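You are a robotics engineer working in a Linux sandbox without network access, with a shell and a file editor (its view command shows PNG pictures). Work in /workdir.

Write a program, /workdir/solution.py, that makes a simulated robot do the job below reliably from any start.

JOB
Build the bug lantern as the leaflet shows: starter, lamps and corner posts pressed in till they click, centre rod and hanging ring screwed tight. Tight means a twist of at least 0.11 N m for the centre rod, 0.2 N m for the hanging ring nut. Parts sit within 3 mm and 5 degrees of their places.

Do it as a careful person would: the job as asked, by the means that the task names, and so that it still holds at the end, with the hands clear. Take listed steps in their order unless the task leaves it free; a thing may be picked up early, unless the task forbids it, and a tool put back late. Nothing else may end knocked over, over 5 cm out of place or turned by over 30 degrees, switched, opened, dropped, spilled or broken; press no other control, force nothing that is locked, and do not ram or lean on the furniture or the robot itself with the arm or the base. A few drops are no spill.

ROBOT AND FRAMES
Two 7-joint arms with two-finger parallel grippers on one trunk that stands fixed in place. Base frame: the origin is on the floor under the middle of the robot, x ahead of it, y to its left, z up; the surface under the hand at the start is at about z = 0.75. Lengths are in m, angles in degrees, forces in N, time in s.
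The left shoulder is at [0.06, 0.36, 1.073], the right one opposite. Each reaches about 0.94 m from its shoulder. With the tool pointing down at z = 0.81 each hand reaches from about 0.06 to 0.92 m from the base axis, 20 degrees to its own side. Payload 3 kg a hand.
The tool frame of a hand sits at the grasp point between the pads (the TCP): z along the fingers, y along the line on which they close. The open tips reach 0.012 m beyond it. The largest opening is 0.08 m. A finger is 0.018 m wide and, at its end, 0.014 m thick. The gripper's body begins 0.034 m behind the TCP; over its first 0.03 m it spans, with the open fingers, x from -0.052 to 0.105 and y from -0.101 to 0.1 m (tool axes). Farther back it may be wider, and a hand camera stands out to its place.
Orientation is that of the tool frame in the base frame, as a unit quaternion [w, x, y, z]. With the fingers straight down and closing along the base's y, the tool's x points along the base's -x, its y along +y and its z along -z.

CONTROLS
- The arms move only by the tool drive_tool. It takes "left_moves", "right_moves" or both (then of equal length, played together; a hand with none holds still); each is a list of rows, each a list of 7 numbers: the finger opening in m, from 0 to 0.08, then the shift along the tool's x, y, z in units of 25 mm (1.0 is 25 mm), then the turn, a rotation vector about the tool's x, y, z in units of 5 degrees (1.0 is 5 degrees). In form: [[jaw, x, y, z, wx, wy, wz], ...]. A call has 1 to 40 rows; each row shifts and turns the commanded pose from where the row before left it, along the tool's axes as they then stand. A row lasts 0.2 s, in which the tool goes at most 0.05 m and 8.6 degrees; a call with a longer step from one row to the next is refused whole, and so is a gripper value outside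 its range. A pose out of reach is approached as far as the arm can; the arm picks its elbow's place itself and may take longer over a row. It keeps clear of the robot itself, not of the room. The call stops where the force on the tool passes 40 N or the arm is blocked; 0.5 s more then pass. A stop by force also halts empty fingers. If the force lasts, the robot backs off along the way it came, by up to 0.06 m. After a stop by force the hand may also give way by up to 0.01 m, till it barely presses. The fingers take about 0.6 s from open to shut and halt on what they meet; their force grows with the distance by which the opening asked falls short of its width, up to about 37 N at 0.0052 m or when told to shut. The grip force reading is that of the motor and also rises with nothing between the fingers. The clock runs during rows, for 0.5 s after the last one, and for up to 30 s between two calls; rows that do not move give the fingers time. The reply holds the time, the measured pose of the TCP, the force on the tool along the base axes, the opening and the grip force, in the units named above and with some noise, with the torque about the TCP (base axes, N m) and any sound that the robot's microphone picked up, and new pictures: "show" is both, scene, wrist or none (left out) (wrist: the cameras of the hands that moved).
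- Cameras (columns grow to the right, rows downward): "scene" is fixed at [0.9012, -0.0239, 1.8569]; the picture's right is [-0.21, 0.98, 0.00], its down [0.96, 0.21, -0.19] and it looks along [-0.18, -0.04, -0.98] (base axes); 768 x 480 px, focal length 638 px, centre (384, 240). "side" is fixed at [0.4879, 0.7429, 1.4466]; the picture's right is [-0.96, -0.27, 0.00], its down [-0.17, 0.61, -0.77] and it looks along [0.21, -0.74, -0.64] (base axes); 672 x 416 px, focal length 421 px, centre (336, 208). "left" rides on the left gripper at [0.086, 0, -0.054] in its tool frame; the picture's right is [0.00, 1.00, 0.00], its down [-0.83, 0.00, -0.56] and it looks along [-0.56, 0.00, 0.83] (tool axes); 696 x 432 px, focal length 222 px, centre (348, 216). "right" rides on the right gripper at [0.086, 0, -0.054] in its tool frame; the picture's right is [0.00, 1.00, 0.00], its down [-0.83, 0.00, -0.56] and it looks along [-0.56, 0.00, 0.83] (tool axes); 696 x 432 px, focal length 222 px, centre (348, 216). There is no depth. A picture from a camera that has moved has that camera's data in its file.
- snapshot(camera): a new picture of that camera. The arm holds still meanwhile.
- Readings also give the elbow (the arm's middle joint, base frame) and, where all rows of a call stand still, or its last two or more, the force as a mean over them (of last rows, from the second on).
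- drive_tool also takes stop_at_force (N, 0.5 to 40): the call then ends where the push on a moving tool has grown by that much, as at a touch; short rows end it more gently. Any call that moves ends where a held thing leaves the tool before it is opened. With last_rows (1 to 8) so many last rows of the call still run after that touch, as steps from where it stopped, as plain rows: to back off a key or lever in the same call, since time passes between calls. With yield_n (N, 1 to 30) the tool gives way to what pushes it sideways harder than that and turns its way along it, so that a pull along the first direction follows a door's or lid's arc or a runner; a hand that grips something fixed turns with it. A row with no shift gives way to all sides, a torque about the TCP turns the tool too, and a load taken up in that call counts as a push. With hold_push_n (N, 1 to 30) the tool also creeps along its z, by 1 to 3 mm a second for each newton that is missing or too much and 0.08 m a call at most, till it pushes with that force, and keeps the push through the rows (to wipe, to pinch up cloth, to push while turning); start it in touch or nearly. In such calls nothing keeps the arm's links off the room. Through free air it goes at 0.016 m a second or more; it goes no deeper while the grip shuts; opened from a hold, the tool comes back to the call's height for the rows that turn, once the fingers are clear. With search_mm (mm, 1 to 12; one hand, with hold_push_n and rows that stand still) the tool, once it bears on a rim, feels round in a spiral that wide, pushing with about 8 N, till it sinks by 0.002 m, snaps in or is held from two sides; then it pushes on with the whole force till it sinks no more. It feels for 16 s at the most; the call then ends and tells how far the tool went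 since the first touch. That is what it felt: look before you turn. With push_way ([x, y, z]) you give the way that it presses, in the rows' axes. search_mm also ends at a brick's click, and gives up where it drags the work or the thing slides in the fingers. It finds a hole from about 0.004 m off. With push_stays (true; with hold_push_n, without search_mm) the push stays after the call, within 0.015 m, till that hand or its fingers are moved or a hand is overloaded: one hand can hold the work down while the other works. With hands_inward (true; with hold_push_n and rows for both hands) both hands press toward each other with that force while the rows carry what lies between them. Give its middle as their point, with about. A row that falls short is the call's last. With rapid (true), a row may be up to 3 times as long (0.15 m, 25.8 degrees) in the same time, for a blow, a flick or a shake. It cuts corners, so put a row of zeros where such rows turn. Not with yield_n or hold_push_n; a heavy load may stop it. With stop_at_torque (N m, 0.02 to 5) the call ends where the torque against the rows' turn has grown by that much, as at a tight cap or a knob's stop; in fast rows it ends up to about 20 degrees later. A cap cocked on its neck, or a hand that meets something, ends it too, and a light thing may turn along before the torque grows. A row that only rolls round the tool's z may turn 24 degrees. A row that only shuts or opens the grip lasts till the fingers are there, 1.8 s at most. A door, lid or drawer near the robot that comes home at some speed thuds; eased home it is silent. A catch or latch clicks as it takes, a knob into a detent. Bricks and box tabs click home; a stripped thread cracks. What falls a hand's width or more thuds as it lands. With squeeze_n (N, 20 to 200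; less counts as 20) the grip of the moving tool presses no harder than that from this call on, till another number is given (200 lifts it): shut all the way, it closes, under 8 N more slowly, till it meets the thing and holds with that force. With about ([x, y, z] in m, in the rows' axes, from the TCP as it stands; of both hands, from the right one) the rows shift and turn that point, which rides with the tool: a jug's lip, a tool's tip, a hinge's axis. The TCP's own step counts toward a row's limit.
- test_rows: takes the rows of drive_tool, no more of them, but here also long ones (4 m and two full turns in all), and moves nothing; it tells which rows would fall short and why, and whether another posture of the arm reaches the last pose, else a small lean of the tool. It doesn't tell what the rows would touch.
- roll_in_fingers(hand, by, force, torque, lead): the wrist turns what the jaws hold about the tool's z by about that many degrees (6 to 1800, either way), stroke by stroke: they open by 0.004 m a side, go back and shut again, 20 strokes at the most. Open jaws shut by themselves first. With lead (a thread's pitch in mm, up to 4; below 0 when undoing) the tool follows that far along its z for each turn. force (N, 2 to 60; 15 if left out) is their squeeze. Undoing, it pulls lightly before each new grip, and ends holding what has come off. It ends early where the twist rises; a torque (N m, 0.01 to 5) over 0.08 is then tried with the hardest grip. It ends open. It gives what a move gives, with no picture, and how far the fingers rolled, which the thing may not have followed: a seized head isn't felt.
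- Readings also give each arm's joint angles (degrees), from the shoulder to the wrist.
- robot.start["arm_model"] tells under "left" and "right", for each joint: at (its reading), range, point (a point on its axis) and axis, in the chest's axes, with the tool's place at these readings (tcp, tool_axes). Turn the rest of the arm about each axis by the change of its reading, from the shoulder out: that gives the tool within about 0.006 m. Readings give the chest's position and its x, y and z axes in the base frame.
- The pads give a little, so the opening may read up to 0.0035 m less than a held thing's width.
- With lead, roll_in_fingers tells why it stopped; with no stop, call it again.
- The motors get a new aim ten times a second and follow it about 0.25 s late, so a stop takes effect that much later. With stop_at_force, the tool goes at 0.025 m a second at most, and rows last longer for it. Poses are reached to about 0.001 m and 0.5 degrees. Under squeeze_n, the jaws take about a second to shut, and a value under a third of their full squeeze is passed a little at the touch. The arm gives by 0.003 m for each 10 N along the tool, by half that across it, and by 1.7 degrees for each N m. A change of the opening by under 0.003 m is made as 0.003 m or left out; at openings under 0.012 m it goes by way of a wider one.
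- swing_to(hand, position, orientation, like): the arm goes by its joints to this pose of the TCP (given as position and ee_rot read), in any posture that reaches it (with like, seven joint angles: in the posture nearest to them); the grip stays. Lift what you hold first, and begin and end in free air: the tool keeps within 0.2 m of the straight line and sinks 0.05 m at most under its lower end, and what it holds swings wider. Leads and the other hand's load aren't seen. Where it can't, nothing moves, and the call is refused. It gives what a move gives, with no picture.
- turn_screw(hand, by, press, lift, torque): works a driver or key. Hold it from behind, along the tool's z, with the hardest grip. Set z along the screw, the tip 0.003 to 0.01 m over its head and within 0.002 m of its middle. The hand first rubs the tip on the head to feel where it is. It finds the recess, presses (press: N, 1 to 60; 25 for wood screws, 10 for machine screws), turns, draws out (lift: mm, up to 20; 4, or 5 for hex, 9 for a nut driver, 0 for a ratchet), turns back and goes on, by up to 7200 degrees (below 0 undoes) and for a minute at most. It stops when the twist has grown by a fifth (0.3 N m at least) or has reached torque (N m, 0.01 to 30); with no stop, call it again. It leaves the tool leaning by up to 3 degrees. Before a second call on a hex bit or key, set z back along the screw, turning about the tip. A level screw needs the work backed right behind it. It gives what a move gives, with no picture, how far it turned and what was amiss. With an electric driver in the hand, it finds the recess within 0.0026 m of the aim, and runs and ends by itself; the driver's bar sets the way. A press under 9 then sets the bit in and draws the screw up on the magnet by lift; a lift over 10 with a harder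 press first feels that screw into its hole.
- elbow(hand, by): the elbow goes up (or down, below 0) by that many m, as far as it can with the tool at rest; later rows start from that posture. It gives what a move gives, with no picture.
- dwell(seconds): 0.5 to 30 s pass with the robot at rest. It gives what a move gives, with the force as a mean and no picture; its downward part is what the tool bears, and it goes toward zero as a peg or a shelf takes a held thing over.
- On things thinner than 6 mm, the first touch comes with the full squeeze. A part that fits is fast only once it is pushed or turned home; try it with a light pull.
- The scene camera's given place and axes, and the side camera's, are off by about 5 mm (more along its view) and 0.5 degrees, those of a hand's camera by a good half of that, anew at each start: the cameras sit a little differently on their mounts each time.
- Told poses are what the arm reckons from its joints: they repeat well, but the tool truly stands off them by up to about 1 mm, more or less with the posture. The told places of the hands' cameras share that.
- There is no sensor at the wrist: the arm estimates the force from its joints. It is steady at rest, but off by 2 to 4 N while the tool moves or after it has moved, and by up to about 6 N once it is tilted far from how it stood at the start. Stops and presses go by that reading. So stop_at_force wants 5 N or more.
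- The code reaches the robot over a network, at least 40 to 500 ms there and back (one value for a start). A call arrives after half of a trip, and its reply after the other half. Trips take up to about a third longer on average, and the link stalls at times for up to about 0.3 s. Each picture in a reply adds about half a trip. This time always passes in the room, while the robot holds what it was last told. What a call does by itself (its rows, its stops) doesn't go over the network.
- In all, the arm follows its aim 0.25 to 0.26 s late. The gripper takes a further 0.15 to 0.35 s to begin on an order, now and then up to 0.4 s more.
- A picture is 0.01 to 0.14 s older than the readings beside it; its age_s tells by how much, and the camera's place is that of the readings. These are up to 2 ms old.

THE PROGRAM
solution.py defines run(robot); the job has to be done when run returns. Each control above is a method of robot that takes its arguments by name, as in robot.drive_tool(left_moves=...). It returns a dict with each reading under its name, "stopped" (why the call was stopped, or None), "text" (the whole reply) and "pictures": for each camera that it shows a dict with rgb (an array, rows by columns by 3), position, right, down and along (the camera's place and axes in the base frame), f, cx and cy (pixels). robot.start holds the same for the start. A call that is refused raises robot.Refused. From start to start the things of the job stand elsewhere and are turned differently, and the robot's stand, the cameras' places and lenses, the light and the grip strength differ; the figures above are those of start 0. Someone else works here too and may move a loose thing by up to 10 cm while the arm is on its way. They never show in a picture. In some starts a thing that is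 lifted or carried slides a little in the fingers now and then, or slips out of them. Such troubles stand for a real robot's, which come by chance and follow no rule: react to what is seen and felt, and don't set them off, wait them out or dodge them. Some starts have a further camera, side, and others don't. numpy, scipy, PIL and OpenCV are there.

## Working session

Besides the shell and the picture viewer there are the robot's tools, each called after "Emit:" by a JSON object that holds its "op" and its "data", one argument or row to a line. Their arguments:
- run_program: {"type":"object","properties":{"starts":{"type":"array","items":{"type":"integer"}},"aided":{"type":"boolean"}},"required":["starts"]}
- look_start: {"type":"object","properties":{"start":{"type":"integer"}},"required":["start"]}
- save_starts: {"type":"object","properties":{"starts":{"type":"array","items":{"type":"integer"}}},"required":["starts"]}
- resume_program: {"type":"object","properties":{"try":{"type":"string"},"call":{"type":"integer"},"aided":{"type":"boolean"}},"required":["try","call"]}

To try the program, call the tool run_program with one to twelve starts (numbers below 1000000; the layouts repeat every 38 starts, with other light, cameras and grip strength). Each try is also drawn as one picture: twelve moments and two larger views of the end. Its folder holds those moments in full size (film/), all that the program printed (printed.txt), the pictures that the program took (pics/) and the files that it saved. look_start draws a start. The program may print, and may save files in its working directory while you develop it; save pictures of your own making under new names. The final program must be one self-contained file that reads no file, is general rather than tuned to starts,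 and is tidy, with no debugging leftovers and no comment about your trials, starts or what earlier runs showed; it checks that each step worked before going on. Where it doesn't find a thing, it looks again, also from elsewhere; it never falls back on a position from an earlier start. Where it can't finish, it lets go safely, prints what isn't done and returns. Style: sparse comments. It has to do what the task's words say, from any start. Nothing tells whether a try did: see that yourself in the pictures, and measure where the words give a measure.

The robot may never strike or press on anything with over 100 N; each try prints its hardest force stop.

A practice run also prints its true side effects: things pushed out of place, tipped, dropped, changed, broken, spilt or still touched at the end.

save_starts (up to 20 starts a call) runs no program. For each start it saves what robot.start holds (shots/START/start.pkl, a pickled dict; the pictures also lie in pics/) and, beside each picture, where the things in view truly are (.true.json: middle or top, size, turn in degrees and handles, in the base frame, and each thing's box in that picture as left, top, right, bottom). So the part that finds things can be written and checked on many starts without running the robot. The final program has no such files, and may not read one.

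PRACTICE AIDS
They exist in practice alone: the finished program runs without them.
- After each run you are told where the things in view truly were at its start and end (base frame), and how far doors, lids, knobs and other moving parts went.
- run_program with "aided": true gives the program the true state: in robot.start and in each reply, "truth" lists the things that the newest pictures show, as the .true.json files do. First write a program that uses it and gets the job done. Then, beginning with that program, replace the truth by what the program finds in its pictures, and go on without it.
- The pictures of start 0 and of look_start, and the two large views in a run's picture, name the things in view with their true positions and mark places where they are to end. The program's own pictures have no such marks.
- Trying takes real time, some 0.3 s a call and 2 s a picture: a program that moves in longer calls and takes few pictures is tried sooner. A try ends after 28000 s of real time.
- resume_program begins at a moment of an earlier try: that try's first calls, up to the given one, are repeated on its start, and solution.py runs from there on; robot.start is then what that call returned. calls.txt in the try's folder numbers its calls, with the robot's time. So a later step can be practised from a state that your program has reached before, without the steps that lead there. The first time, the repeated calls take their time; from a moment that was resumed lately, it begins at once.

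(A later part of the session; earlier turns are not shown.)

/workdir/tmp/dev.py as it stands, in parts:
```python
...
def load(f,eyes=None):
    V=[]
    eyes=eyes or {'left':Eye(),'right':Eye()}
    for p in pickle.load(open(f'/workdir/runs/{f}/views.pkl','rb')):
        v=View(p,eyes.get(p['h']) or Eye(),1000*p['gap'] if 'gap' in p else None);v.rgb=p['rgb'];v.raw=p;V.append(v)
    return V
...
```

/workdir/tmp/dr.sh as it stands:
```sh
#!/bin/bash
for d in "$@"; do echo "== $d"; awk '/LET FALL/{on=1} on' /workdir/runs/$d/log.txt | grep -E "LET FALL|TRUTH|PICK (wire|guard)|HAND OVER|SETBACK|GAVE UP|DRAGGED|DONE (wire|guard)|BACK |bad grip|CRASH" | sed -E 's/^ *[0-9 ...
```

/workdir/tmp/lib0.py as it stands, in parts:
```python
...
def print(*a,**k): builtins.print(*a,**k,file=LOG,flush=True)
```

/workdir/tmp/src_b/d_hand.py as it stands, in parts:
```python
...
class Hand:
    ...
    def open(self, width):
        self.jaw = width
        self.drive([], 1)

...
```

```bash
cd /workdir; cat src/y_drop.py; cat tmp/drop3.py; cat src/z_dev.py; ls runs | tail -30
```

```text
# ================================================================ practice: parts are let fall on purpose
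def which_start(robot):
    for n in range(40):
        d = pickle.load(open(f'/workdir/shots/{n}/start.pkl', 'rb'))
        if all(np.allclose(d[k], robot.start[k], atol=2e-4) for k in ('left_position', 'right_position')) and np.allclose(d['pictures']['scene']['position'], robot.start['pictures']['scene']['position'], atol=1e-4):
            return n


def save_state(job, tag):
    holders = job.things + job.hands
    start = {k: v for k, v in job.robot.start.items() if k in ('arm_model', 'chest position', 'chest axes')}
    pickle.dump(dict(start=start, things=[(t.place, t.holder and holders.index(t.holder), t.done, t.turned, t.fallen) for t in job.things], middle=job.middle, call=SPY.n,
                     cams=[(h.camera.mount, h.camera.wood, h.jaw) for h in job.hands]), open(f'/workdir/tmp/states/{tag}.pkl', 'wb'))
    note('STATE', tag, 'call', SPY.n)


def load_job(robot, tag):
    global LOG, DUMP, SPY
    LOG, DUMP = open('log.txt', 'w'), open('views.pkl', 'wb')
    S = pickle.load(open(f'/workdir/tmp/states/{tag}.pkl', 'rb'))
    SPY = Spy(robot)
    SPY.start = {**S['start'], **robot.start}
    job = Job(SPY)
    holders = job.things + job.hands
    for t, (t.place, h, t.done, t.turned, t.fallen) in zip(job.things, S['things']):
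        t.holder = None if h is None else holders[h]
    for h, (h.camera.mount, h.camera.wood, h.jaw) in zip(job.hands, S['cams']):
        pass
    job.middle = S['middle']
    return job


def let_fall(job, hand, rng):
    part, poses = hand.part, [above(hand.pose, 44), above(hand.pose, 88)]
    side, spin = rng.normal(size=2) * 9, rng.normal(size=3) * [1.5, 3, 2]
    for k in range(3):
        poses.append(shift(side, 22) @ poses[-1] @ turn(spin))
    rows = hand.scaled(hand.rows(poses, 49))
    for row in list(rows.values())[0][rng.integers(1, 3):]:
        row[0] = min(0.08, hand.gap / 1000 + 0.03)
    hand.read(job.robot.drive_tool(**rows))
    hand.open(0)
    note('LET FALL', part.kind.name)
exec(open('/workdir/src/y_drop.py').read())
CAP = 2600


def let_fall(job, hand, rng):
    part = hand.part
    side = [rng.uniform(-8, 8), rng.choice([-1, 1]) * rng.uniform(1.5, 9)]
    hand.move(above(hand.pose, 22))
    hand.move(shift(side, rng.uniform(0, 14)) @ hand.pose @ turn(rng.normal(size=3) * [2, 2, 1]))
    rows = hand.scaled(hand.rows([above(hand.pose, 8), above(hand.pose, 50), above(hand.pose, 90)], 49))
    for row in list(rows.values())[0]:
        row[0] = 0.03
    hand.read(job.robot.drive_tool(**rows))
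    hand.open(0)
    note('LET FALL', part.kind.name)


def run(robot):
    global LOG, DUMP, SPY
    LOG, DUMP = open('log.txt', 'w'), open('views.pkl', 'wb')
    n = which_start(robot)
    SPY = Spy(robot)
    job = Job(SPY)
    rng = np.random.default_rng(n + 2000)

    def fall(name, k):
        job.persist(lambda: job.advance(name), lambda: any(h.part for h in job.hands), 4)
        hand, = [h for h in job.hands if h.part]
        part = hand.part
        if abs(hand.source[2, 2]) < 0.999:
            return
        let_fall(job, hand, rng)
        part.put(part.pose)
        hand.part, part.fallen = None, True
        hand.open(30)
        save_state(job, f'16_{n}_{name.split()[-1]}{k}')
        job.require(part)
        note('TRUTH', [(t['centre'], t['tilt']) for t in SPY.truth if t['name'] == name and t['centre'][1] > job.middle / 1000 + 0.06], part.holder and 'in slot')
    try:
        job.persist(job.survey, setbacks=6)
        job.persist(job.draw_in_base)
        for hand in job.hands:
            job.persist(lambda: job.tune(hand))
        for name in ('centre rod', 'lamp', 'wire grid', 'corner post', 'guard panel'):
            for k in range(STEPS[name]):
                todo = [p for p in job.all(name) if not p.done]
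                try:
                    if KINDS[name].plate and todo and all(p.holder for p in todo):
                        fall(name, k)
                    if todo:
                        job.persist(lambda: job.advance(name), lambda: any(p.holder is job.base for p in todo), 7)
                except (Setback, robot.Refused) as e:
                    note('GAVE UP', name, e)
                    job.withdraw()
                    for p in job.all(name):
                        p.done = p.done or p.holder is None
                    job.shaken = False
        job.withdraw()
        note('FINISHED')
    except Exception:
        note('CRASH', traceback.format_exc())


# ================================================================ development hooks
import pickle, time, traceback, sys, os
np.set_printoptions(precision=1, suppress=True, linewidth=220)
LOG, DUMP, W0, SPY, CAP = None, None, time.time(), None, 3300
TRUE_NAMES = {'base': 'bug lantern base', 'roof': 'lantern roof', 'starter': 'lamp starter', 'lamp': 'violet lamp'}


def note(*a):
    print('%5.0f %5.0f %4.0f' % (time.time() - W0, SPY.t if SPY else 0, time.process_time()), *a, file=LOG, flush=True)


def brief(T):
    return '%s z%s yaw %.1f' % (T[:3, 3], (T[:3, 2] * 100).round().astype(int), yaw_of(T))


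def versus(kind, pose):
    if pose is None or not SPY:
        return ''
    mid = apply(pose, kind.shape.middle)
    ts = [t for t in SPY.truth or [] if t['name'] == TRUE_NAMES.get(kind.name, kind.name)]
    if not ts:
        return ''
    t = min(ts, key=lambda t: np.linalg.norm(1000 * np.array(t['centre']) - mid))
    return 'ERR %s tilt %.1f/%s yaw %.1f/%s' % (mid - 1000 * np.array(t['centre']), angle_between(pose[:3, 2], Z), t['tilt'], yaw_of(pose), t['yaw'])


def log_view(job, hand, view):
    if DUMP:
        pic = dict(SPY.picture)
        pic['rgb'] = cv2.imencode('.png', pic['rgb'])[1].tobytes()
        state = [(t.kind.name, t.pose if t.known else None, getattr(t.holder, 'name', None) or (t.holder.kind.name if t.holder else None)) for t in job.things]
        pickle.dump(dict(pic=pic, hand=hand.name, gap=hand.gap, mount=hand.camera.mount, wood=hand.camera.wood, state=state, truth=SPY.truth, t=SPY.t,
                         other=(job.other(hand).pose, job.other(hand).gap)), DUMP)
        DUMP.flush()
    SPY.views += 1
    note('  view', SPY.views - 1, hand.name)


def log_fit(job, thing, pose, credit, tag='refit'):
    note(' ', tag, thing.kind.name, '%.2f' % credit, '' if pose is None else brief(pose), versus(thing.kind, pose))


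def log_mounts(job):
    for h in job.hands:
        note('mount', h.name, untwist(inv(MOUNT) @ h.camera.mount).round(2).tolist())


def log_sight(job, hand, k, T, q):
    note('  sight%d %.2f' % (k, q), untwist(inv(hand.pose) @ T @ inv(hand.taken)), versus(hand.part.kind, T))


def grip_text(g):
    return 'spot(%g,%g,w%g) at %s along %s x %s skew %g drag %s cost %.1f' % (g.spot.x, g.spot.z, g.spot.width, g.tool[:3, 3], (100 * g.tool[:3, 2]).round(), (100 * g.tool[:3, 0]).round(), g.skew, g.drag and np.round(g.drag), g.cost) + (' SCOOP open %.0f' % g.opening if g.path else '')


def log_pick(job, hand, part, grip):
    T = grip.at(part.pose)
    note('PICK', part.kind.name, hand.name, grip_text(grip), 'lean %.0f' % angle_between(T[:3, 2], -Z), hand.arm.solve(T[None])[0][0].round())


def log_placing(job, hand, p):
    T = above(p.holder.pose @ p.seat, p.early) @ inv(hand.part.place)
    note('PLACE', hand.part.kind.name, hand.name, p.seat[:3, 3], 'early', p.early, 'cost %.1f' % p.cost, 'lean %.0f' % angle_between(T[:3, 2], -Z),
         'room %.1f' % room(skin_of(job.bodies(hand.part)), T, hand.grip.release), hand.arm.solve(T[None])[0][0].round())


def dev_turns():
    return [(t['name'][-4:], t['yaw'], round(1000 * t['centre'][2])) for t in SPY.truth or [] if t['name'] in ('bug lantern base', 'centre rod') or 'ring' in t['name']]


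class Spy:
    def __init__(s, robot):
        s.robot, s.start, s.Refused, s.t, s.truth, s.views, s.n = robot, robot.start, robot.Refused, 0, robot.start.get('truth'), 0, 0
        s.all_truth, s.tcps = {}, [np.zeros(3)]
        s.learn()

    def learn(s, r=None):
        tcps = [1000 * np.array(r[h + '_position']) for h in ('left', 'right')] if r and 'left_position' in r else s.tcps
        s.tcps = tcps
        for t in s.truth or []:
            c, old = 1000 * np.array(t['centre']), s.all_truth.setdefault(t['name'], [])
            if not any(np.linalg.norm(c - o) < 8 for o in old):
                if old and min(np.linalg.norm(c - p) for p in tcps) > 125:
                    note('JUMP', t['name'], c, t['yaw'], t['tilt'], 'nearest before', min(old, key=lambda o: np.linalg.norm(c - o)))
                old.append(c)

    def __getattr__(s, name):
        def call(**k):
            s.n += 1
            try:
                r = getattr(s.robot, name)(**k)
            except s.Refused as e:
                note('    REFUSED', name, e)
                raise
            s.truth, s.t = r.get('truth', s.truth), r.get('time_s', s.t)
            s.learn(r)
            if s.t > CAP:
                raise TimeoutError
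            if name == 'snapshot':
                s.picture = r['pictures'][k['camera']]
            elif name == 'test_rows':
                note('    #%d test' % s.n, r['text'][:200])
            else:
                h = k.get('hand') or ('left' if 'left_moves' in k else 'right')
                opts = {a: b for a, b in k.items() if not a.endswith('moves') and a not in ('hand', 'position', 'orientation', 'like')}
                extra = {a: b for a, b in r.items() if a in ('heard', 'fingers rolled', 'strokes', 'stops so far', h + '_mean force') or (name == 'roll_in_fingers' and not a.startswith(('left', 'right', 'chest', 'tr', 'te', 'pi', 'ti')))}
                note('    #%d' % s.n, h[0], name[:5], len(k.get(h + '_moves', [])), opts or '', 1000 * np.array(r[h + '_position']), 'q', np.array(r[h + '_joint angles']).round().astype(int),
                     'F', r[h + '_wrist_force'], 'T', r[h + '_torque'], 'gap %.1f/%.0f' % (1000 * r[h + '_finger_gap'], r[h + '_grasp_force']), (r['stopped'] or '')[:130], extra or '')
            return r
        return call


def dev_run(robot, only=None, files=True):
    global LOG, DUMP, SPY
    if files:
        LOG, DUMP = open('log.txt', 'w'), open('views.pkl', 'wb')
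    SPY = Spy(robot)
    job = Job(SPY)
    persist, advance = job.persist, job.advance

    def skipping(step, done=lambda: True, setbacks=14):
        try:
            persist(step, done, setbacks)
        except StopIteration:
            pass

    def filtered(name):
        if only and not only(job, name):
            raise StopIteration
        advance(name)
    job.persist, job.advance = skipping, filtered
    try:
        try:
            job.build()
        except (Setback, robot.Refused) as e:
            note('GAVE UP', e)
        job.withdraw()
        note('FINISHED', [p.kind.name for p in job.parts if not p.done])
    except Exception:
        note('CRASH', traceback.format_exc())
    return job


def run(robot):
    dev_run(robot)
014_start0
014_start1
014_start13
014_start14
014_start15
014_start18
014_start2
014_start21
014_start28
014_start3
014_start34
014_start9
015_start1000
015_start1001
015_start1002
015_start1003
015_start1004
015_start1005
015_start1006
015_start1007
015_start1008
015_start1009
015_start1010
015_start1011
016_start12
016_start16
016_start2
016_start25
016_start33
016_start7
```

```bash
cd /workdir; tmp/dr.sh 016_start2 016_start16 | head -120
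```

```text
== 016_start2
601 LET FALL grid
621 TRUTH None
621 PICK grid left at [ 16. 0. 101.] cost 11.0 lean 31
682 DONE grid
682 PICK grid left at [-16. 0. 101.] cost 11.2 lean 30
702 LET FALL grid
722 TRUTH None
722 PICK grid left at [46. 0. 43.4] cost 37.4 SCOOP open 35 lean 27
750 SETBACK: the grid lies otherwise than it seemed to
779 SETBACK: there is no way to take the grid
798 PICK grid left at [-46. 0. 43.4] cost 35.5 SCOOP open 36 lean 27
823 bad grip 0 0.0
847 SETBACK: the jaws missed the grid
862 PICK grid left at [-46. 0. 43.4] cost 35.4 SCOOP open 36 lean 27
875 SETBACK: the grid lies otherwise than it seemed to
877 PICK grid left at [-46. -0. 50.] cost 37.9 SCOOP open 37 lean 27
895 bad grip 0 0.0
919 SETBACK: the jaws missed the grid
933 PICK grid left at [-46. 0. 43.4] cost 35.2 SCOOP open 35 lean 27
957 bad grip 0 0.0
981 SETBACK: the jaws missed the grid
1002 PICK grid left at [-46. -0. 50.] cost 37.1 SCOOP open 35 lean 27
1026 bad grip 0 0.0
1050 SETBACK: the jaws missed the grid
1050 GAVE UP grid the jaws missed the grid
1230 PICK panel left at [ 37. 0. 100.] cost 5.3 lean 0
1256 LET FALL panel
1276 TRUTH in slot
1276 PICK panel left at [ 37. 0. 100.] cost 5.5 lean 0
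1318 bad grip 15.0 14.8
1331 SETBACK: the jaws missed the panel
1334 PICK panel left at [ 37. 0. 100.] cost 5.2 lean 0
1370 DONE panel
1370 PICK panel left at [ 37. -0. 100.] cost 6.1 lean 0
1395 LET FALL panel
1416 TRUTH None
1416 PICK panel left at [-58. 0. 45.1] cost 30.4 SCOOP open 43 lean 27
1462 bad grip 0 0.0
1486 SETBACK: the jaws missed the panel
1518 PICK panel left at [-58. -0. 38.3] cost 30.6 SCOOP open 42 lean 26
1539 bad grip 42.44579175396697 42.9
1562 SETBACK: the jaws missed the panel
1595 PICK panel left at [-37. 0. 100.] cost 6.0 lean 0
1631 DONE panel
1631 PICK panel left at [-37. 0. 100.] cost 6.0 lean 0
1666 DONE panel
1666 PICK panel left at [ 0. -0. 5.] cost 32.7 SCOOP open 18 lean 0
1700 SETBACK: the panel had moved
1732 PICK panel left at [61. -0. 45.1] cost 33.3 SCOOP open 35 lean 26
1760 bad grip 0 0.0
1783 SETBACK: the jaws missed the panel
1816 PICK panel left at [61. -0. 38.3] cost 32.6 SCOOP open 35 lean 26
1848 bad grip 0 0.0
1871 SETBACK: the jaws missed the panel
1904 PICK panel left at [61. -0. 38.3] cost 37.1 SCOOP open 50 lean 20
1916 SETBACK: the panel lies otherwise than it seemed to
1919 PICK panel left at [61. -0. 38.3] cost 36.9 SCOOP open 50 lean 20
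1937 bad grip 50.286614351094556 50.3
1960 SETBACK: the jaws missed the panel
1993 PICK panel left at [61. 0. 38.3] cost 34.4 SCOOP open 34 lean 26
2007 SETBACK: the panel lies otherwise than it seemed to
2010 PICK panel left at [ 0. 0. -1.] cost 38.2 SCOOP open 22 lean 22
2032 bad grip 0 0.0
2054 SETBACK: the jaws missed the panel
2054 GAVE UP panel the jaws missed the panel
== 016_start16
344 LET FALL grid
364 TRUTH None
364 PICK grid left at [-40. 0. 76.3] cost 33.0 SCOOP open 50 lean 25
422 bad grip 0 0.0
444 SETBACK: the jaws missed the grid
463 PICK grid left at [ 16. 0. 101.] cost 10.7 lean 30
481 bad grip 15.0 14.8
494 SETBACK: the jaws missed the grid
496 PICK grid left at [-16. 0. 101.] cost 10.8 lean 30
520 bad grip 15.0 14.6
537 SETBACK: the jaws missed the grid
539 PICK grid left at [-16. 0. 96.] cost 11.0 lean 30
558 bad grip 15.0 15.100000000000001
570 SETBACK: the jaws missed the grid
572 PICK grid left at [-16. 0. 101.] cost 11.2 lean 30
608 DONE grid
608 PICK grid left at [-43. 0. 96.] cost 39.0 SCOOP open 43 lean 29
631 bad grip 0 0.0
654 SETBACK: the jaws missed the grid
674 PICK grid left at [-43. 0. 96.] cost 38.9 SCOOP open 41 lean 29
692 bad grip 0 0.0
715 SETBACK: the jaws missed the grid
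730 PICK grid left at [43. -0. 63.1] cost 37.3 SCOOP open 44 lean 22
751 bad grip 0 0.0
774 SETBACK: the jaws missed the grid
792 PICK grid left at [-40. 0. 63.1] cost 35.1 SCOOP open 27 lean 22
834 bad grip 0 0.0
857 SETBACK: the jaws missed the grid
880 PICK grid left at [46. 0. 63.1] cost 39.4 SCOOP open 22 lean 22
923 HAND OVER grid left at [-16. 0. 96.] cost 9.4 [ 580. 126.2 1003.4] z[ 0 -50 87] yaw 90.0
957 SETBACK: the grid has shifted in the fingers
960 HAND OVER grid right at [-16. 0. -1.] cost 54.1 [ 600.1 142.5 1062.9] z[-42 -91 0] yaw 48.8
1011 DONE grid
1130 PICK panel left at [-37. 0. 100.] cost 5.4 lean 0
1155 LET FALL panel
1178 TRUTH None
1178 PICK panel left at [58. 0. 65.7] cost 30.3 SCOOP open 44 lean 22
1227 bad grip 0 0.0
1250 SETBACK: the jaws missed the panel
1269 PICK panel left at [ 37. 0. 100.] cost 5.6 lean 0
1312 DONE panel
1312 PICK panel left at [ 37. 0. 100.] cost 6.5 lean 0
1353 DONE panel
1353 PICK panel left at [ 37. 0. 100.] cost 6.9 lean 0
1393 DONE panel
1393 PICK panel left at [58. -0. 65.7] cost 32.7 SCOOP open 64 lean 15
1420 bad grip 0 0.0
1442 SETBACK: the jaws missed the panel
1465 PICK panel left at [58. 0. 24.6] cost 32.9 SCOOP open 64 lean 15
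1491 bad grip 0 0.0
1513 SETBACK: the jaws missed the panel
1536 PICK panel left at [-61. 0. 52.] cost 32.3 SCOOP open 36 lean 22
1572 bad grip 0 0.0
```

```bash
cd /workdir; awk '$2>=690 && $2<=850' runs/016_start2/log.txt | cut -c7-12,17- | sed 's/  */ /g' | cut -c1-220 | grep -v "view " | head -80; cat tmp/t60.py; cat tmp/t61.py
```

```text
 690 #253 l drive 25 [651.5 203.1 909.8] q [ 41 21 -27 133 -11 0 29] F [0.6, -1.9, 0.0] T [0.03, -0.02, 0.22] gap 79.5/0 {'left_mean force': [0.74, -1.81, -0.35], 'stops so far': '2, the hardest at 56 N'}
 690 refit rack 1.22 [710.4 330.1 750.2] z[ 0 0 100] yaw -0.1 
 690 showing wire grid 1.44 ERR [ 0.1 -0.9 -0. ] tilt 0.1/0 yaw -0.1/0.0
 690 #255 test every row is in reach
 693 #256 l drive 1 [651.4 203. 910.1] q [ 41 21 -27 133 -11 0 29] F [0.6, -1.9, 0.1] T [0.02, -0.02, 0.22] gap 14.8/0 {'left_mean force': [0.57, -1.93, 0.07], 'stops so far': '2, the hardest at 56 N'}
 694 #257 l drive 1 [652.5 204. 899.8] q [ 39 22 -25 132 -10 -1 28] F [0.7, -0.1, -0.1] T [-0.2, 0.0, 0.12] gap 14.8/0 {'stops so far': '2, the hardest at 56 N'}
 696 #258 l drive 1 {'stop_at_force': 8} [651.6 204. 854.8] q [ 37 28 -22 131 -10 -6 29] F [0.4, -1.7, 0.7] T [0.0, 0.08, 0.23] gap 14.8/0 {'stops so far': '2, the hardest at 56 N'}
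 697 #259 l drive 1 [651.7 204.2 854.9] q [ 37 28 -22 131 -10 -6 29] F [0.4, -1.4, 0.9] T [0.0, 0.08, 0.24] gap 2.2/38 {'left_mean force': [0.43, -1.56, 0.74], 'stops so far': '2, the hardest at 56 N'}
 698 #260 l drive 1 [652.1 204.2 877.1] q [ 38 25 -23 132 -10 -4 28] F [0.1, -0.6, 0.2] T [-0.02, -0.07, 0.1] gap 2.2/38 {'stops so far': '2, the hardest at 56 N'}
 699 #261 l drive 1 [646.4 212.7 882.8] q [ 44 25 -30 134 -11 -4 28] F [0.3, -0.8, 0.0] T [0.0, -0.01, 0.08] gap 2.2/38 {'stops so far': '2, the hardest at 56 N'}
 701 JUMP wire grid [679. 181. 770.] 1.0 93 nearest before [668. 204. 804.]
 701 #262 l drive 3 [646.5 212.7 972.5] q [ 52 12 -39 134 -16 8 29] F [0.5, -1.4, 0.4] T [-0.06, 0.11, 0.06] gap 30.3/0 {'stops so far': '2, the hardest at 56 N'}
 702 #263 l drive 1 [646.5 212.7 972.3] q [ 52 12 -39 134 -16 8 29] F [0.3, -1.4, 0.5] T [-0.05, 0.07, 0.04] gap 0.0/28 {'left_mean force': [0.26, -1.45, 0.5], 'stops so far': '2, the hardest at 56 N'}
 702 LET FALL wire grid
 703 #264 l drive 1 [646.5 212.7 972.3] q [ 52 12 -39 134 -16 8 29] F [0.3, -1.4, 0.5] T [-0.04, 0.07, 0.04] gap 30.0/0 {'left_mean force': [0.28, -1.44, 0.51], 'stops so far': '2, the hardest at 56 N'}
 703 STATE 16_2_grid1 call 264
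 706 #265 l drive 9 [625. 146.5 989.7] q [ 48 16 -29 112 10 54 14] F [0.2, -0.1, 1.2] T [-0.06, 0.02, 0.1] gap 79.9/0 {'left_mean force': [0.35, -0.29, 0.79], 'stops so far': '2, the hardest at 56 N'}
 709 #267 l drive 9 [694.6 288.6 989.5] q [ 36 23 -33 104 15 57 -3] F [1.3, -0.1, 0.5] T [-0.07, 0.01, 0.14] gap 79.9/0 {'left_mean force': [1.28, -0.07, 0.13], 'stops so far': '2, the hardest at 56 N'}
 714 #269 l drive 19 [644.9 237.4 989.7] q [ 32 14 -21 113 6 54 -82] F [0.1, 0.1, -0.3] T [-0.05, -0.11, 0.09] gap 79.9/0 {'left_mean force': [0.4, 0.21, -0.64], 'stops so far': '2, the hardest at 56 N'}
 722 #271 l drive 34 [644.3 197.6 990.3] q [ 52 19 -40 111 14 55 96] F [0.7, -1.1, 0.5] T [0.13, 0.04, 0.08] gap 79.9/0 {'left_mean force': [0.72, -1.12, 0.17], 'stops so far': '2, the hardest at 56 N'}
 722 seek wire grid 1.07 [678.7 128.5 752.6] z[ 2 96 27] yaw 179.1 ERR [ 0.5 -0.4 0.3] tilt 74.2/105 yaw 179.1/-1.0
 722 refit wire grid 1.05 [680.4 224.8 779.7] z[ -2 -96 -27] yaw 179.2 ERR [ 0.5 -0.4 0.4] tilt 105.5/105 yaw 179.2/-1.0
 722 TRUTH [([0.679, 0.177, 0.766], 105)] None
 722 PICK wire grid left spot(6.57143,0,w3) at [46. 0. 43.4] along [-100. -0. 0.] x [ -0. 0. -100.] skew 0 drag None cost 37.4 SCOOP open 35 lean 27 [ 43. 39. -26. 120. -36. 10. -35.]
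 750 #273 l drive 38 [643.3 181.4 831.2] q [ 44 32 -26 123 -33 15 -40] F [1.0, -1.4, 1.5] T [-0.11, 0.17, 0.09] gap 79.9/0 {'left_mean force': [0.98, -1.44, 1.03], 'stops so far': '2, the hardest at 56 N'}
 750 refit wire grid 1.02 [680.5 224.3 777.3] z[ -2 -97 -25] yaw 178.9 ERR [ 0.7 -1.1 -1.1] tilt 104.4/105 yaw 178.9/-1.0
 750 SETBACK: the wire grid lies otherwise than it seemed to
 751 #275 l drive 2 [643.3 181.5 831.4] q [ 44 31 -26 123 -33 15 -40] F [1.0, -1.5, 1.5] T [-0.11, 0.17, 0.08] gap 79.9/0 {'left_mean force': [0.94, -1.46, 1.57], 'stops so far': '2, the hardest at 56 N'}
 752 #276 r drive 2 [ 510.3 -204.5 948.9] q [ 36 -6 -17 150 58 21 -93] F [-1.4, 0.0, 1.2] T [0.01, -0.15, 0.1] gap 79.9/0 {'right_mean force': [-1.54, 0.01, 1.23], 'stops so far': '2, the hardest at 56 N'}
 763 #277 l drive 23 [640.3 154.5 990.2] q [ 44 18 -26 109 9 55 13] F [-0.4, -1.5, -0.1] T [0.06, -0.09, -0.02] gap 79.9/0 {'left_mean force': [-0.48, -1.52, -0.1], 'stops so far': '2, the hardest at 56 N'}
 766 #279 l drive 9 [710.7 294.5 989.3] q [ 30 25 -28 100 13 59 -2] F [1.7, 0.3, -0.1] T [-0.05, 0.06, 0.17] gap 79.9/0 {'left_mean force': [1.57, 0.28, -0.12], 'stops so far': '2, the hardest at 56 N'}
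 771 #281 l drive 19 [661.3 244.8 989.8] q [ 24 16 -15 110 5 55 -82] F [-0.4, 0.3, -0.3] T [-0.01, 0.03, 0.13] gap 79.9/0 {'left_mean force': [-0.44, 0.19, -0.21], 'stops so far': '2, the hardest at 56 N'}
 779 #283 l drive 34 [660.6 204.6 989.6] q [ 49 21 -38 108 15 56 94] F [0.0, -0.1, -0.1] T [0.01, -0.07, 0.1] gap 79.9/0 {'left_mean force': [0.04, -0.11, 0.01], 'stops so far': '2, the hardest at 56 N'}
 779 seek wire grid 1.14 [680.3 224.5 779.9] z[ -2 -96 -27] yaw -0.9 ERR [ 0.5 -0.5 0.2] tilt 105.9/105 yaw -0.9/-1.0
 779 refit wire grid 1.18 [680.3 224.6 779.9] z[ -1 -96 -27] yaw -0.9 ERR [ 0.5 -0.5 0.1] tilt 106.0/105 yaw -0.9/-1.0
 779 SETBACK: there is no way to take the wire grid
 796 #285 l drive 2 [660.6 204.6 989.6] q [ 49 21 -38 108 15 56 94] F [0.1, -0.1, 0.0] T [0.02, -0.06, 0.08] gap 79.9/0 {'left_mean force': [0.05, -0.1, 0.03], 'stops so far': '2, the hardest at 56 N'}
 798 #286 r drive 2 [ 510.3 -204.3 948.9] q [ 36 -6 -16 150 58 21 -93] F [-1.5, 0.5, -0.3] T [0.0, -0.21, 0.15] gap 79.9/0 {'right_mean force': [-1.53, 0.45, -0.26], 'stops so far': '2, the hardest at 56 N'}
 798 PICK wire grid left spot(6.57143,0,w3) at [-46. 0. 43.4] along [100. -0. -0.] x [ -0. 0. -100.] skew 0 drag None cost 35.5 SCOOP open 36 lean 27 [ 43. 39. -26. 120. -36. 11. -35.]
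 812 #287 l drive 38 [643.3 182.5 834.8] q [ 42 30 -24 122 -37 17 -38] F [0.3, -0.7, 1.1] T [-0.11, 0.02, 0.06] gap 79.9/0 {'left_mean force': [0.6, -0.77, 0.65], 'stops so far': '2, the hardest at 56 N'}
 812 refit wire grid 0.96 [680.2 224.5 778.3] z[ -2 -97 -25] yaw -1.0 ERR [ 0.4 -0.9 -0.2] tilt 104.5/105 yaw -1.0/-1.0
 812 #289 test every row is in reach
 814 #290 l drive 1 [643.3 182.5 835. ] q [ 42 30 -24 122 -37 17 -38] F [0.3, -0.7, 1.2] T [-0.12, 0.03, 0.05] gap 36.3/0 {'left_mean force': [0.32, -0.67, 1.13], 'stops so far': '2, the hardest at 56 N'}
 816 #291 l drive 1 [643.6 181.4 824. ] q [ 41 32 -24 123 -37 14 -37] F [0.1, 0.3, 0.9] T [-0.28, 0.03, 0.01] gap 36.3/0 {'stops so far': '2, the hardest at 56 N'}
 818 #292 l drive 2 {'stop_at_force': 8} [643. 181.1 779.2] q [ 42 39 -26 120 -35 9 -36] F [0.3, -0.4, 1.9] T [-0.13, 0.06, 0.06] gap 36.3/0 stopped in row 2 (left hand): the force on the tool changed by as much as was a
 822 #293 l drive 14 [666.3 164.3 821.1] q [ 71 55 -57 123 -37 -14 -17] F [2.3, -0.7, 1.6] T [-0.15, 0.27, 0.07] gap 36.3/0 {'stops so far': '2, the hardest at 56 N'}
 823 #294 l drive 1 [666.2 164.4 820.9] q [ 71 55 -57 123 -37 -14 -17] F [2.3, -0.6, 1.7] T [-0.17, 0.27, 0.07] gap 0.0/28 {'left_mean force': [2.33, -0.66, 1.58], 'stops so far': '2, the hardest at 56 N'}
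 823 bad grip 0 0.0
 825 #295 l drive 1 [666.2 164.4 820.9] q [ 71 55 -57 123 -37 -14 -17] F [2.3, -0.7, 1.6] T [-0.17, 0.28, 0.07] gap 35.9/0 {'left_mean force': [2.33, -0.68, 1.57], 'stops so far': '2, the hardest at 56 N'}
 826 #296 l drive 4 [666.3 164.6 875.5] q [ 72 45 -59 126 -40 -9 -21] F [0.5, -0.2, 2.1] T [-0.23, -0.03, 0.09] gap 35.9/0 {'left_mean force': [0.46, -0.19, 2.21], 'stops so far': '2, the hardest at 56 N'}
 832 #297 l drive 23 [640.8 153.9 989.5] q [ 56 20 -39 109 15 56 10] F [0.1, -0.5, -0.2] T [0.13, -0.06, -0.07] gap 79.9/0 {'left_mean force': [0.07, -0.45, -0.17], 'stops so far': '2, the hardest at 56 N'}
 834 #299 l drive 9 [709.8 295.4 989.2] q [ 40 28 -40 99 21 60 -7] F [0.4, 0.4, -0.8] T [-0.09, -0.02, 0.13] gap 79.9/0 {'left_mean force': [0.59, 0.58, -0.56], 'stops so far': '2, the hardest at 56 N'}
 840 #301 l drive 19 [661.1 244.4 989.4] q [ 35 17 -26 110 9 54 -85] F [0.4, -0.7, 0.1] T [0.0, 0.12, 0.06] gap 79.9/0 {'left_mean force': [0.27, -0.69, 0.08], 'stops so far': '2, the hardest at 56 N'}
 847 #303 l drive 34 [660.5 205.4 990.3] q [ 61 26 -52 107 24 59 89] F [0.0, -0.8, -0.4] T [-0.03, -0.03, 0.05] gap 79.9/0 {'left_mean force': [0.02, -0.79, -0.36], 'stops so far': '2, the hardest at 56 N'}
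 847 seek wire grid 1.11 [687.3 224.5 779.5] z[ -2 -96 -28] yaw -1.0 ERR [ 0.6 -0.5 0.7] tilt 106.0/105 yaw -1.0/-1.0
 847 refit wire grid 1.18 [687.3 224.5 779.7] z[ -2 -96 -28] yaw -1.0 ERR [ 0.5 -0.5 0.8] tilt 106.1/105 yaw -1.0/-1.0
 847 SETBACK: the jaws missed the wire grid
exec(open('/workdir/tmp/rv.py').read())
ims=[];RS={}
for a in sys.argv[1:]:
    if 'start' in a: R=RS.get(a) or RS.setdefault(a,Run(a)); name=a; continue
    if a[0]=='t': i=min(range(len(R)),key=lambda k:abs(R.rec[k]['t']-float(a[1:])))
    else: i=int(a)%len(R)
    v=R.view(i); im=raw(v)[:330,60:636].copy(); cv2.putText(im,'%s %d t=%.0f'%(name[4:],i,v.rec['t']),(5,20),0,0.6,(0,255,255),2); ims.append(im)
sheet(ims)
exec(open('/workdir/tmp/rv.py').read())
R=Run(sys.argv[1])
ims=[]
for i in map(int,sys.argv[3:]):
    v=R.view(i); B=R.bodies(i)
    f=np.array(eval(sys.argv[2]),float)
    foc=box(f[0]-f[2],f[0]+f[2],f[1]-f[2],f[1]+f[2],750,770)
    im=overlay(v,B,focus=foc,size=600); cv2.putText(im,'%d t=%.0f'%(i,v.rec['t']),(5,20),0,0.6,(0,255,255),2); ims.append(im)
sheet(ims)
```

```bash
cd /workdir; for d in runs/016_start*; do grep -B1 -A40 "STATE" $d/log.txt | grep -E "STATE|seek|TRUTH" | cut -c7-12,17- | sed 's/  */ /g; s/ERR.*//' | awk '/STATE/{printf "\n%s %s call %s :", $1, $3, $5; n=0} /seek/{s=$0} /TRUTH/{printf "%s", s; printf " %s", $NF}' ; done; echo; ls tmp/states; head -3 runs/016_start2/calls.txt; python3 - <<'E'
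import pickle
d=pickle.load(open('/workdir/shots/0/start.pkl','rb'))
print(d['arm_model']['left']['range'])
E
```

```text
412 16_12_grid0 call 167 : 431 seek wire grid 1.12 [661.9 303.2 761.7] z[18 7 98] yaw -0.3  None
503 16_12_grid1 call 204 : 528 seek wire grid 0.94 [667.1 253.3 766.5] z[ -1 -56 83] yaw -0.2  None
785 16_12_panel0 call 350 : 808 seek guard panel 1.01 [667.4 366.8 752.7] z[ 0 34 94] yaw -180.0  None
1068 16_12_panel3 call 457 : 1087 seek guard panel 0.96 [666.1 396.6 753.8] z[ 0 -7 100] yaw 179.6  slot
346 16_16_grid0 call 147 : 364 seek wire grid 1.17 [684.4 352.9 762.2] z[ 0 -98 20] yaw -0.2  None
1156 16_16_panel0 call 497 : 1178 seek guard panel 1.14 [665.6 349.8 770.8] z[ 0 -100 1] yaw -0.2  None
602 16_2_grid0 call 227 : 621 seek wire grid 0.93 [672.9 247.8 754.7] z[ 1 -8 100] yaw 0.5  None
703 16_2_grid1 call 264 : 722 seek wire grid 1.07 [678.7 128.5 752.6] z[ 2 96 27] yaw 179.1  None
1257 16_2_panel0 call 477 : 1276 seek guard panel 1.27 [679.6 309.2 753.1] z[ 0 -9 100] yaw 2.3  slot
1396 16_2_panel1 call 530 : 1416 seek guard panel 0.97 [674.2 436.3 780.3] z[ -3 96 -28] yaw -178.3  None
600 16_25_grid0 call 215 : 620 seek wire grid 1.09 [654.3 353.5 761.4] z[ -1 -98 22] yaw -0.4  None
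1692 16_25_panel0 call 574 : 1710 seek guard panel 0.90 [675.1 354.7 769.9] z[ 0 0 100] yaw -179.9  None
1792 16_25_panel1 call 610 : 1810 seek guard panel 0.86 [665.8 592. 750.7] z[ 2 -97 26] yaw 1.1  None
400 16_33_grid0 call 165 : 419 seek wire grid 1.06 [663.4 245.7 753.8] z[ 0 0 100] yaw -1.1  None
493 16_33_grid1 call 202 : 516 seek wire grid 1.06 [660.5 203.2 761.9] z[19 8 98] yaw -0.6  None
728 16_33_panel0 call 334 : 745 seek guard panel 1.09 [666.4 308.1 753.8] z[ 0 -7 100] yaw -0.1  slot
878 16_33_panel1 call 395 : 896 seek guard panel 1.13 [685.6 461.6 770.3] z[ -1 -55 84] yaw 0.4  None
1196 16_33_panel3 call 519 : 1219 seek guard panel 1.07 [663.3 295.9 771. ] z[ 0 -100 0] yaw 0.0  None
462 16_7_grid0 call 176 : 482 seek wire grid 0.99 [675. 250.1 769.9] z[-1 61 79] yaw 180.0  None
1469 16_7_panel0 call 488 : 1493 seek guard panel 1.02 [658.9 354.5 770.7] z[ 1 55 84] yaw 179.9  None
0_grid.pkl
0_rod.pkl
10_panel.pkl
10_rod.pkl
11_rod.pkl
12_panel.pkl
12_rod.pkl
14_0_grid.pkl
14_0_rod.pkl
14_13_grid.pkl
14_13_panel.pkl
14_13_post.pkl
14_15_rod.pkl
14_18_panel.pkl
14_18_post.pkl
14_18_rod.pkl
14_21_rod.pkl
14_3_grid.pkl
14_3_panel.pkl
14_3_post.pkl
14_3_rod.pkl
14_9_rod.pkl
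16_12_grid0.pkl
16_12_grid1.pkl
16_12_panel0.pkl
16_12_panel3.pkl
16_16_grid0.pkl
16_16_panel0.pkl
16_25_grid0.pkl
16_25_panel0.pkl
16_25_panel1.pkl
16_2_grid0.pkl
16_2_grid1.pkl
16_2_panel0.pkl
16_2_panel1.pkl
16_33_grid0.pkl
16_33_grid1.pkl
16_33_panel0.pkl
16_33_panel1.pkl
16_33_panel3.pkl
16_7_grid0.pkl
16_7_panel0.pkl
1_grid.pkl
1_rod.pkl
2_grid.pkl
2_rod.pkl
3_grid.pkl
3_rod.pkl
4_post.pkl
4_rod.pkl
5_post.pkl
5_rod.pkl
6_panel.pkl
6_rod.pkl
8_panel.pkl
8_rod.pkl
9_panel.pkl
9_rod.pkl
1 7.2 s drive_tool
2 7.4 s snapshot
3 10.1 s drive_tool
[[-164.0, 164.0], [-99.0, 99.0], [-164.0, 164.0], [6.0, 174.0], [-164.0, 164.0], [-33.0, 179.0], [-209.0, 119.0]]
```

```bash
cd /workdir; tmp/dr.sh 016_start25 016_start33 | grep -v "bad grip 0" | sed 's/SETBACK: the //; s/PICK //; s/left at//' | cut -c1-70; cat tmp/t54.py; cat tmp/rv.py
```

```text
== 016_start25
599 LET FALL grid
620 TRUTH None
620 grid  [-40. -0. 82.9] cost 33.2 SCOOP open 52 lean 25
679 jaws missed the grid
700 grid  [ 16. 0. 101.] cost 10.7 lean 30
722 bad grip 15.0 15.2
735 jaws missed the grid
737 grid  [-16. 0. 101.] cost 10.8 lean 30
763 bad grip 15.0 14.8
781 jaws missed the grid
784 grid  [-16. -0. 96.] cost 11.0 lean 30
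805 bad grip 15.0 14.8
819 jaws missed the grid
822 grid  [ 16. 0. 101.] cost 15.4 lean 45
846 bad grip 15.0 14.8
861 jaws missed the grid
863 grid  [-46. 0. 89.4] cost 42.7 SCOOP open 80 lean 22
916 jaws missed the grid
948 grid right at [-16. 0. 101.] cost 18.3 lean 30
999 DONE grid
999 grid  [-40. 0. 96.] cost 37.6 SCOOP open 52 lean 30
1045 jaws missed the grid
1078 grid  [-43. -0. 96.] cost 39.7 SCOOP open 62 lean 24
1124 jaws missed the grid
1157 grid  [-46. -0. 96.] cost 39.7 SCOOP open 36 lean 29
1203 jaws missed the grid
1236 grid  [-43. -0. 96.] cost 39.9 SCOOP open 62 lean 24
1283 jaws missed the grid
1316 grid  [-43. -0. 96.] cost 38.8 SCOOP open 42 lean 29
1365 jaws missed the grid
1397 grid  [-46. -0. 89.4] cost 38.1 SCOOP open 34 lean 27
1448 jaws missed the grid
1470 grid  [43. 0. 63.1] cost 37.4 SCOOP open 44 lean 22
1486 grid had moved
1486 GAVE UP grid the grid had moved
1662 panel  [ 37. 0. 100.] cost 5.4 lean 0
1690 LET FALL panel
1710 TRUTH None
1710 panel  [-37. -0. 100.] cost 5.6 lean 0
1768 DONE panel
1768 panel  [-37. -0. 100.] cost 6.0 lean 0
1790 LET FALL panel
1810 TRUTH None
1810 panel  [-37. 0. 100.] cost 6.0 lean 0
1867 DONE panel
1867 panel  [-37. 0. 100.] cost 5.9 lean 0
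1907 DONE panel
1907 panel  [61. 0. 38.3] cost 32.7 SCOOP open 36 lean 27
1961 jaws missed the panel
1994 panel  [61. -0. 31.4] cost 37.1 SCOOP open 80 lean 17
2042 jaws missed the panel
2075 panel  [61. -0. 31.4] cost 35.2 SCOOP open 36 lean 26
2088 panel lies otherwise than it seemed to
2091 panel  [61. -0. 31.4] cost 37.6 SCOOP open 53 lean 20
2137 jaws missed the panel
2169 panel  [61. -0. 31.4] cost 37.3 SCOOP open 80 lean 16
2218 jaws missed the panel
2250 panel  [-61. 0. 24.6] cost 32.9 SCOOP open 37 lean 26
2268 bad grip 36.75187974274947 36.5
2291 jaws missed the panel
2324 panel  [61. 0. 10.9] cost 32.8 SCOOP open 36 lean 26
2368 jaws missed the panel
2368 GAVE UP panel the jaws missed the panel
== 016_start33
399 LET FALL grid
419 TRUTH None
419 grid  [16. 0. 96.] cost 10.9 lean 30
472 DONE grid
472 grid  [-16. 0. 96.] cost 11.4 lean 30
491 LET FALL grid
516 TRUTH None
516 grid  [-16. -0. 96.] cost 11.4 lean 19
571 DONE grid
708 panel  [ 37. -0. 100.] cost 5.4 lean 0
727 LET FALL panel
745 TRUTH in slot
745 panel  [ 37. 0. 100.] cost 5.6 lean 0
777 bad grip 15.0 15.4
807 jaws missed the panel
826 panel  [ 37. -0. 100.] cost 5.6 lean 0
858 DONE panel
858 panel  [ 37. 0. 100.] cost 6.5 lean 0
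877 LET FALL panel
896 TRUTH None
896 panel  [-37. 0. 100.] cost 6.9 lean 0
923 bad grip 15.0 14.6
958 jaws missed the panel
980 panel  [-37. 0. 100.] cost 7.1 lean 10
1011 DONE panel
1011 panel  [56. -0. 99.] cost 39.2 SCOOP open 18 lean 22
1067 BACK panel
1067 panel  [ 37. 0. 100.] cost 6.6 lean 0
1081 bad grip 15.0 14.9
1115 jaws missed the panel
1139 panel  [-37. -0. 100.] cost 7.0 lean 0
1174 DONE panel
1174 panel  [-37. 0. 100.] cost 7.1 lean 0
1195 LET FALL panel
1219 TRUTH None
1219 panel  [58. 0. 58.9] cost 31.3 SCOOP open 44 lean 22
1291 jaws missed the panel
1315 panel  [58. 0. 65.7] cost 31.6 SCOOP open 44 lean 22
1366 jaws missed the panel
1389 panel  [58. -0. 65.7] cost 32.1 SCOOP open 44 lean 22
1443 jaws missed the panel
1465 panel  [-55. -0. 93.1] cost 31.0 SCOOP open 51 lean 22
1522 jaws missed the panel
1549 panel  [58. 0. 65.7] cost 32.8 SCOOP open 64 lean 15
1605 jaws missed the panel
1628 panel  [-55. -0. 65.7] cost 32.0 SCOOP open 76 lean 15
1683 jaws missed the panel
1706 panel  [58. -0. 31.4] cost 32.5 SCOOP open 64 lean 15
1756 jaws missed the panel
1756 GAVE UP panel the jaws missed the panel
exec(open('rv.py').read())
np.set_printoptions(precision=0)
def job_at(run,t):
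    R=Run(run); i=max(k for k,r in enumerate(R.rec) if r['t']<=t)
    n=int(run.split('start')[1])%38
    d=pickle.load(open(f'/workdir/shots/{n}/start.pkl','rb'))
    J=Job(type('R',(),{'start':d,'Refused':Exception}))
    for th,(name,T,h) in zip(J.things,R.state(i)):
        th.place,th.holder=T,None
    for th,(name,T,h) in zip(J.things,R.state(i)):
        if h in('base','rack','tray'): th.put(T,getattr(J,h))
    return R,i,J
if __name__=='__main__':
  for run,t in (('011_start40',559),('011_start66',481)):
    R,i,J=job_at(run,t); h=J.hands[1]
    print(run,h.arm.points[0],J.tray.pose[:3,3],yaw_of(J.tray.pose))
    for p in J.all('lamp')+J.all('hanging ring')+J.all('starter'):
        print(p.kind.name,p.holder and p.holder.kind.name,p.pose[:3,3],100*p.pose[:3,2],100*p.pose[:3,0],'in tray',apply(inv(J.tray.pose),apply(p.pose,p.kind.shape.middle)), [ (t['centre'],t['yaw'],t['tilt']) for k in range(8) for t in [R.truth(k,p.kind.name,apply(p.pose,p.kind.shape.middle))] if t][:1])
    p=[p for p in J.all('lamp') if p.holder is None][0]
    m=apply(p.pose,[0,0,61])-h.arm.points[0]
    print('r',np.linalg.norm(m[:2]),'off',angle_between(unit(m[:2]),p.pose[:2,2]))
    G=J.touches(p);tools=np.array([g.at(p.pose) for g in G]);q,miss=h.arm.solve(tools)
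    pts=skin_of(J.bodies())
    for g,T,ms in zip(G,tools,miss):
        if ms<8: print(T[:3,3],100*T[:3,2],'miss %.1f'%ms,np.round(headroom(T,g.opening),1),'room %.1f'%room(pts,T,g.opening))
    G=J.reaches(p);tools=np.array([g.at(p.pose) for g in G]);q,miss=h.arm.solve(tools)
    for k in np.argsort(miss)[:8]:
        g,T=G[k],tools[k];print('grip',g.spot.z,g.skew,T[:3,3],100*T[:3,2],'miss %.1f'%miss[k],np.round(headroom(T,g.opening),1),'room %.1f'%room(pts,T,g.opening))
exec(open('/workdir/tmp/dev.py').read())
import os
TRUE_NAMES = {'base': 'bug lantern base', 'roof': 'lantern roof', 'starter': 'lamp starter', 'lamp': 'violet lamp'}
class Run:
    def __init__(s, name):
        s.f = open(f'/workdir/runs/{name}/views.pkl', 'rb'); s.rec = []; s.name = name
        while True:
            try: s.rec.append(pickle.load(s.f))
            except Exception: break
        s.cams = {h: Camera() for h in ('left', 'right')}
        for r in s.rec: s.cams[r['hand']].mount, s.cams[r['hand']].wood = r['mount'], r['wood']
    def __len__(s): return len(s.rec)
    def view(s, i):
        r = s.rec[i]; p = dict(r['pic']); p['rgb'] = cv2.imdecode(np.frombuffer(p['rgb'], np.uint8), 1)
        v = View(p, s.cams[r['hand']], r['gap']); v.rgb = p['rgb']; v.rec = r; v.i = i
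        v.blockers += [(BODY, r['other'][0])] + finger_bodies(*r['other'])
        return v
    def state(s, i): return s.rec[i]['state']
    def bodies(s, i, skip=()): return [(KINDS[n].shape, T) for k, (n, T, h) in enumerate(s.state(i)) if T is not None and k not in skip]
    def held(s, i):
        return next(((k, n, T) for k, (n, T, h) in enumerate(s.state(i)) if h in ('left', 'right')), None)
    def truth(s, i, name, near=None):
        ts = [t for t in s.rec[i]['truth'] or [] if t['name'] == TRUE_NAMES.get(name, name)]
        if not ts: return None
        return ts[0] if near is None else min(ts, key=lambda t: np.linalg.norm(1000*np.array(t['centre']) - near))
def raw(v, size=(696, 432)): return (255*(v.rgb[:, :, ::-1]/255.)**0.75).astype(np.uint8)
```

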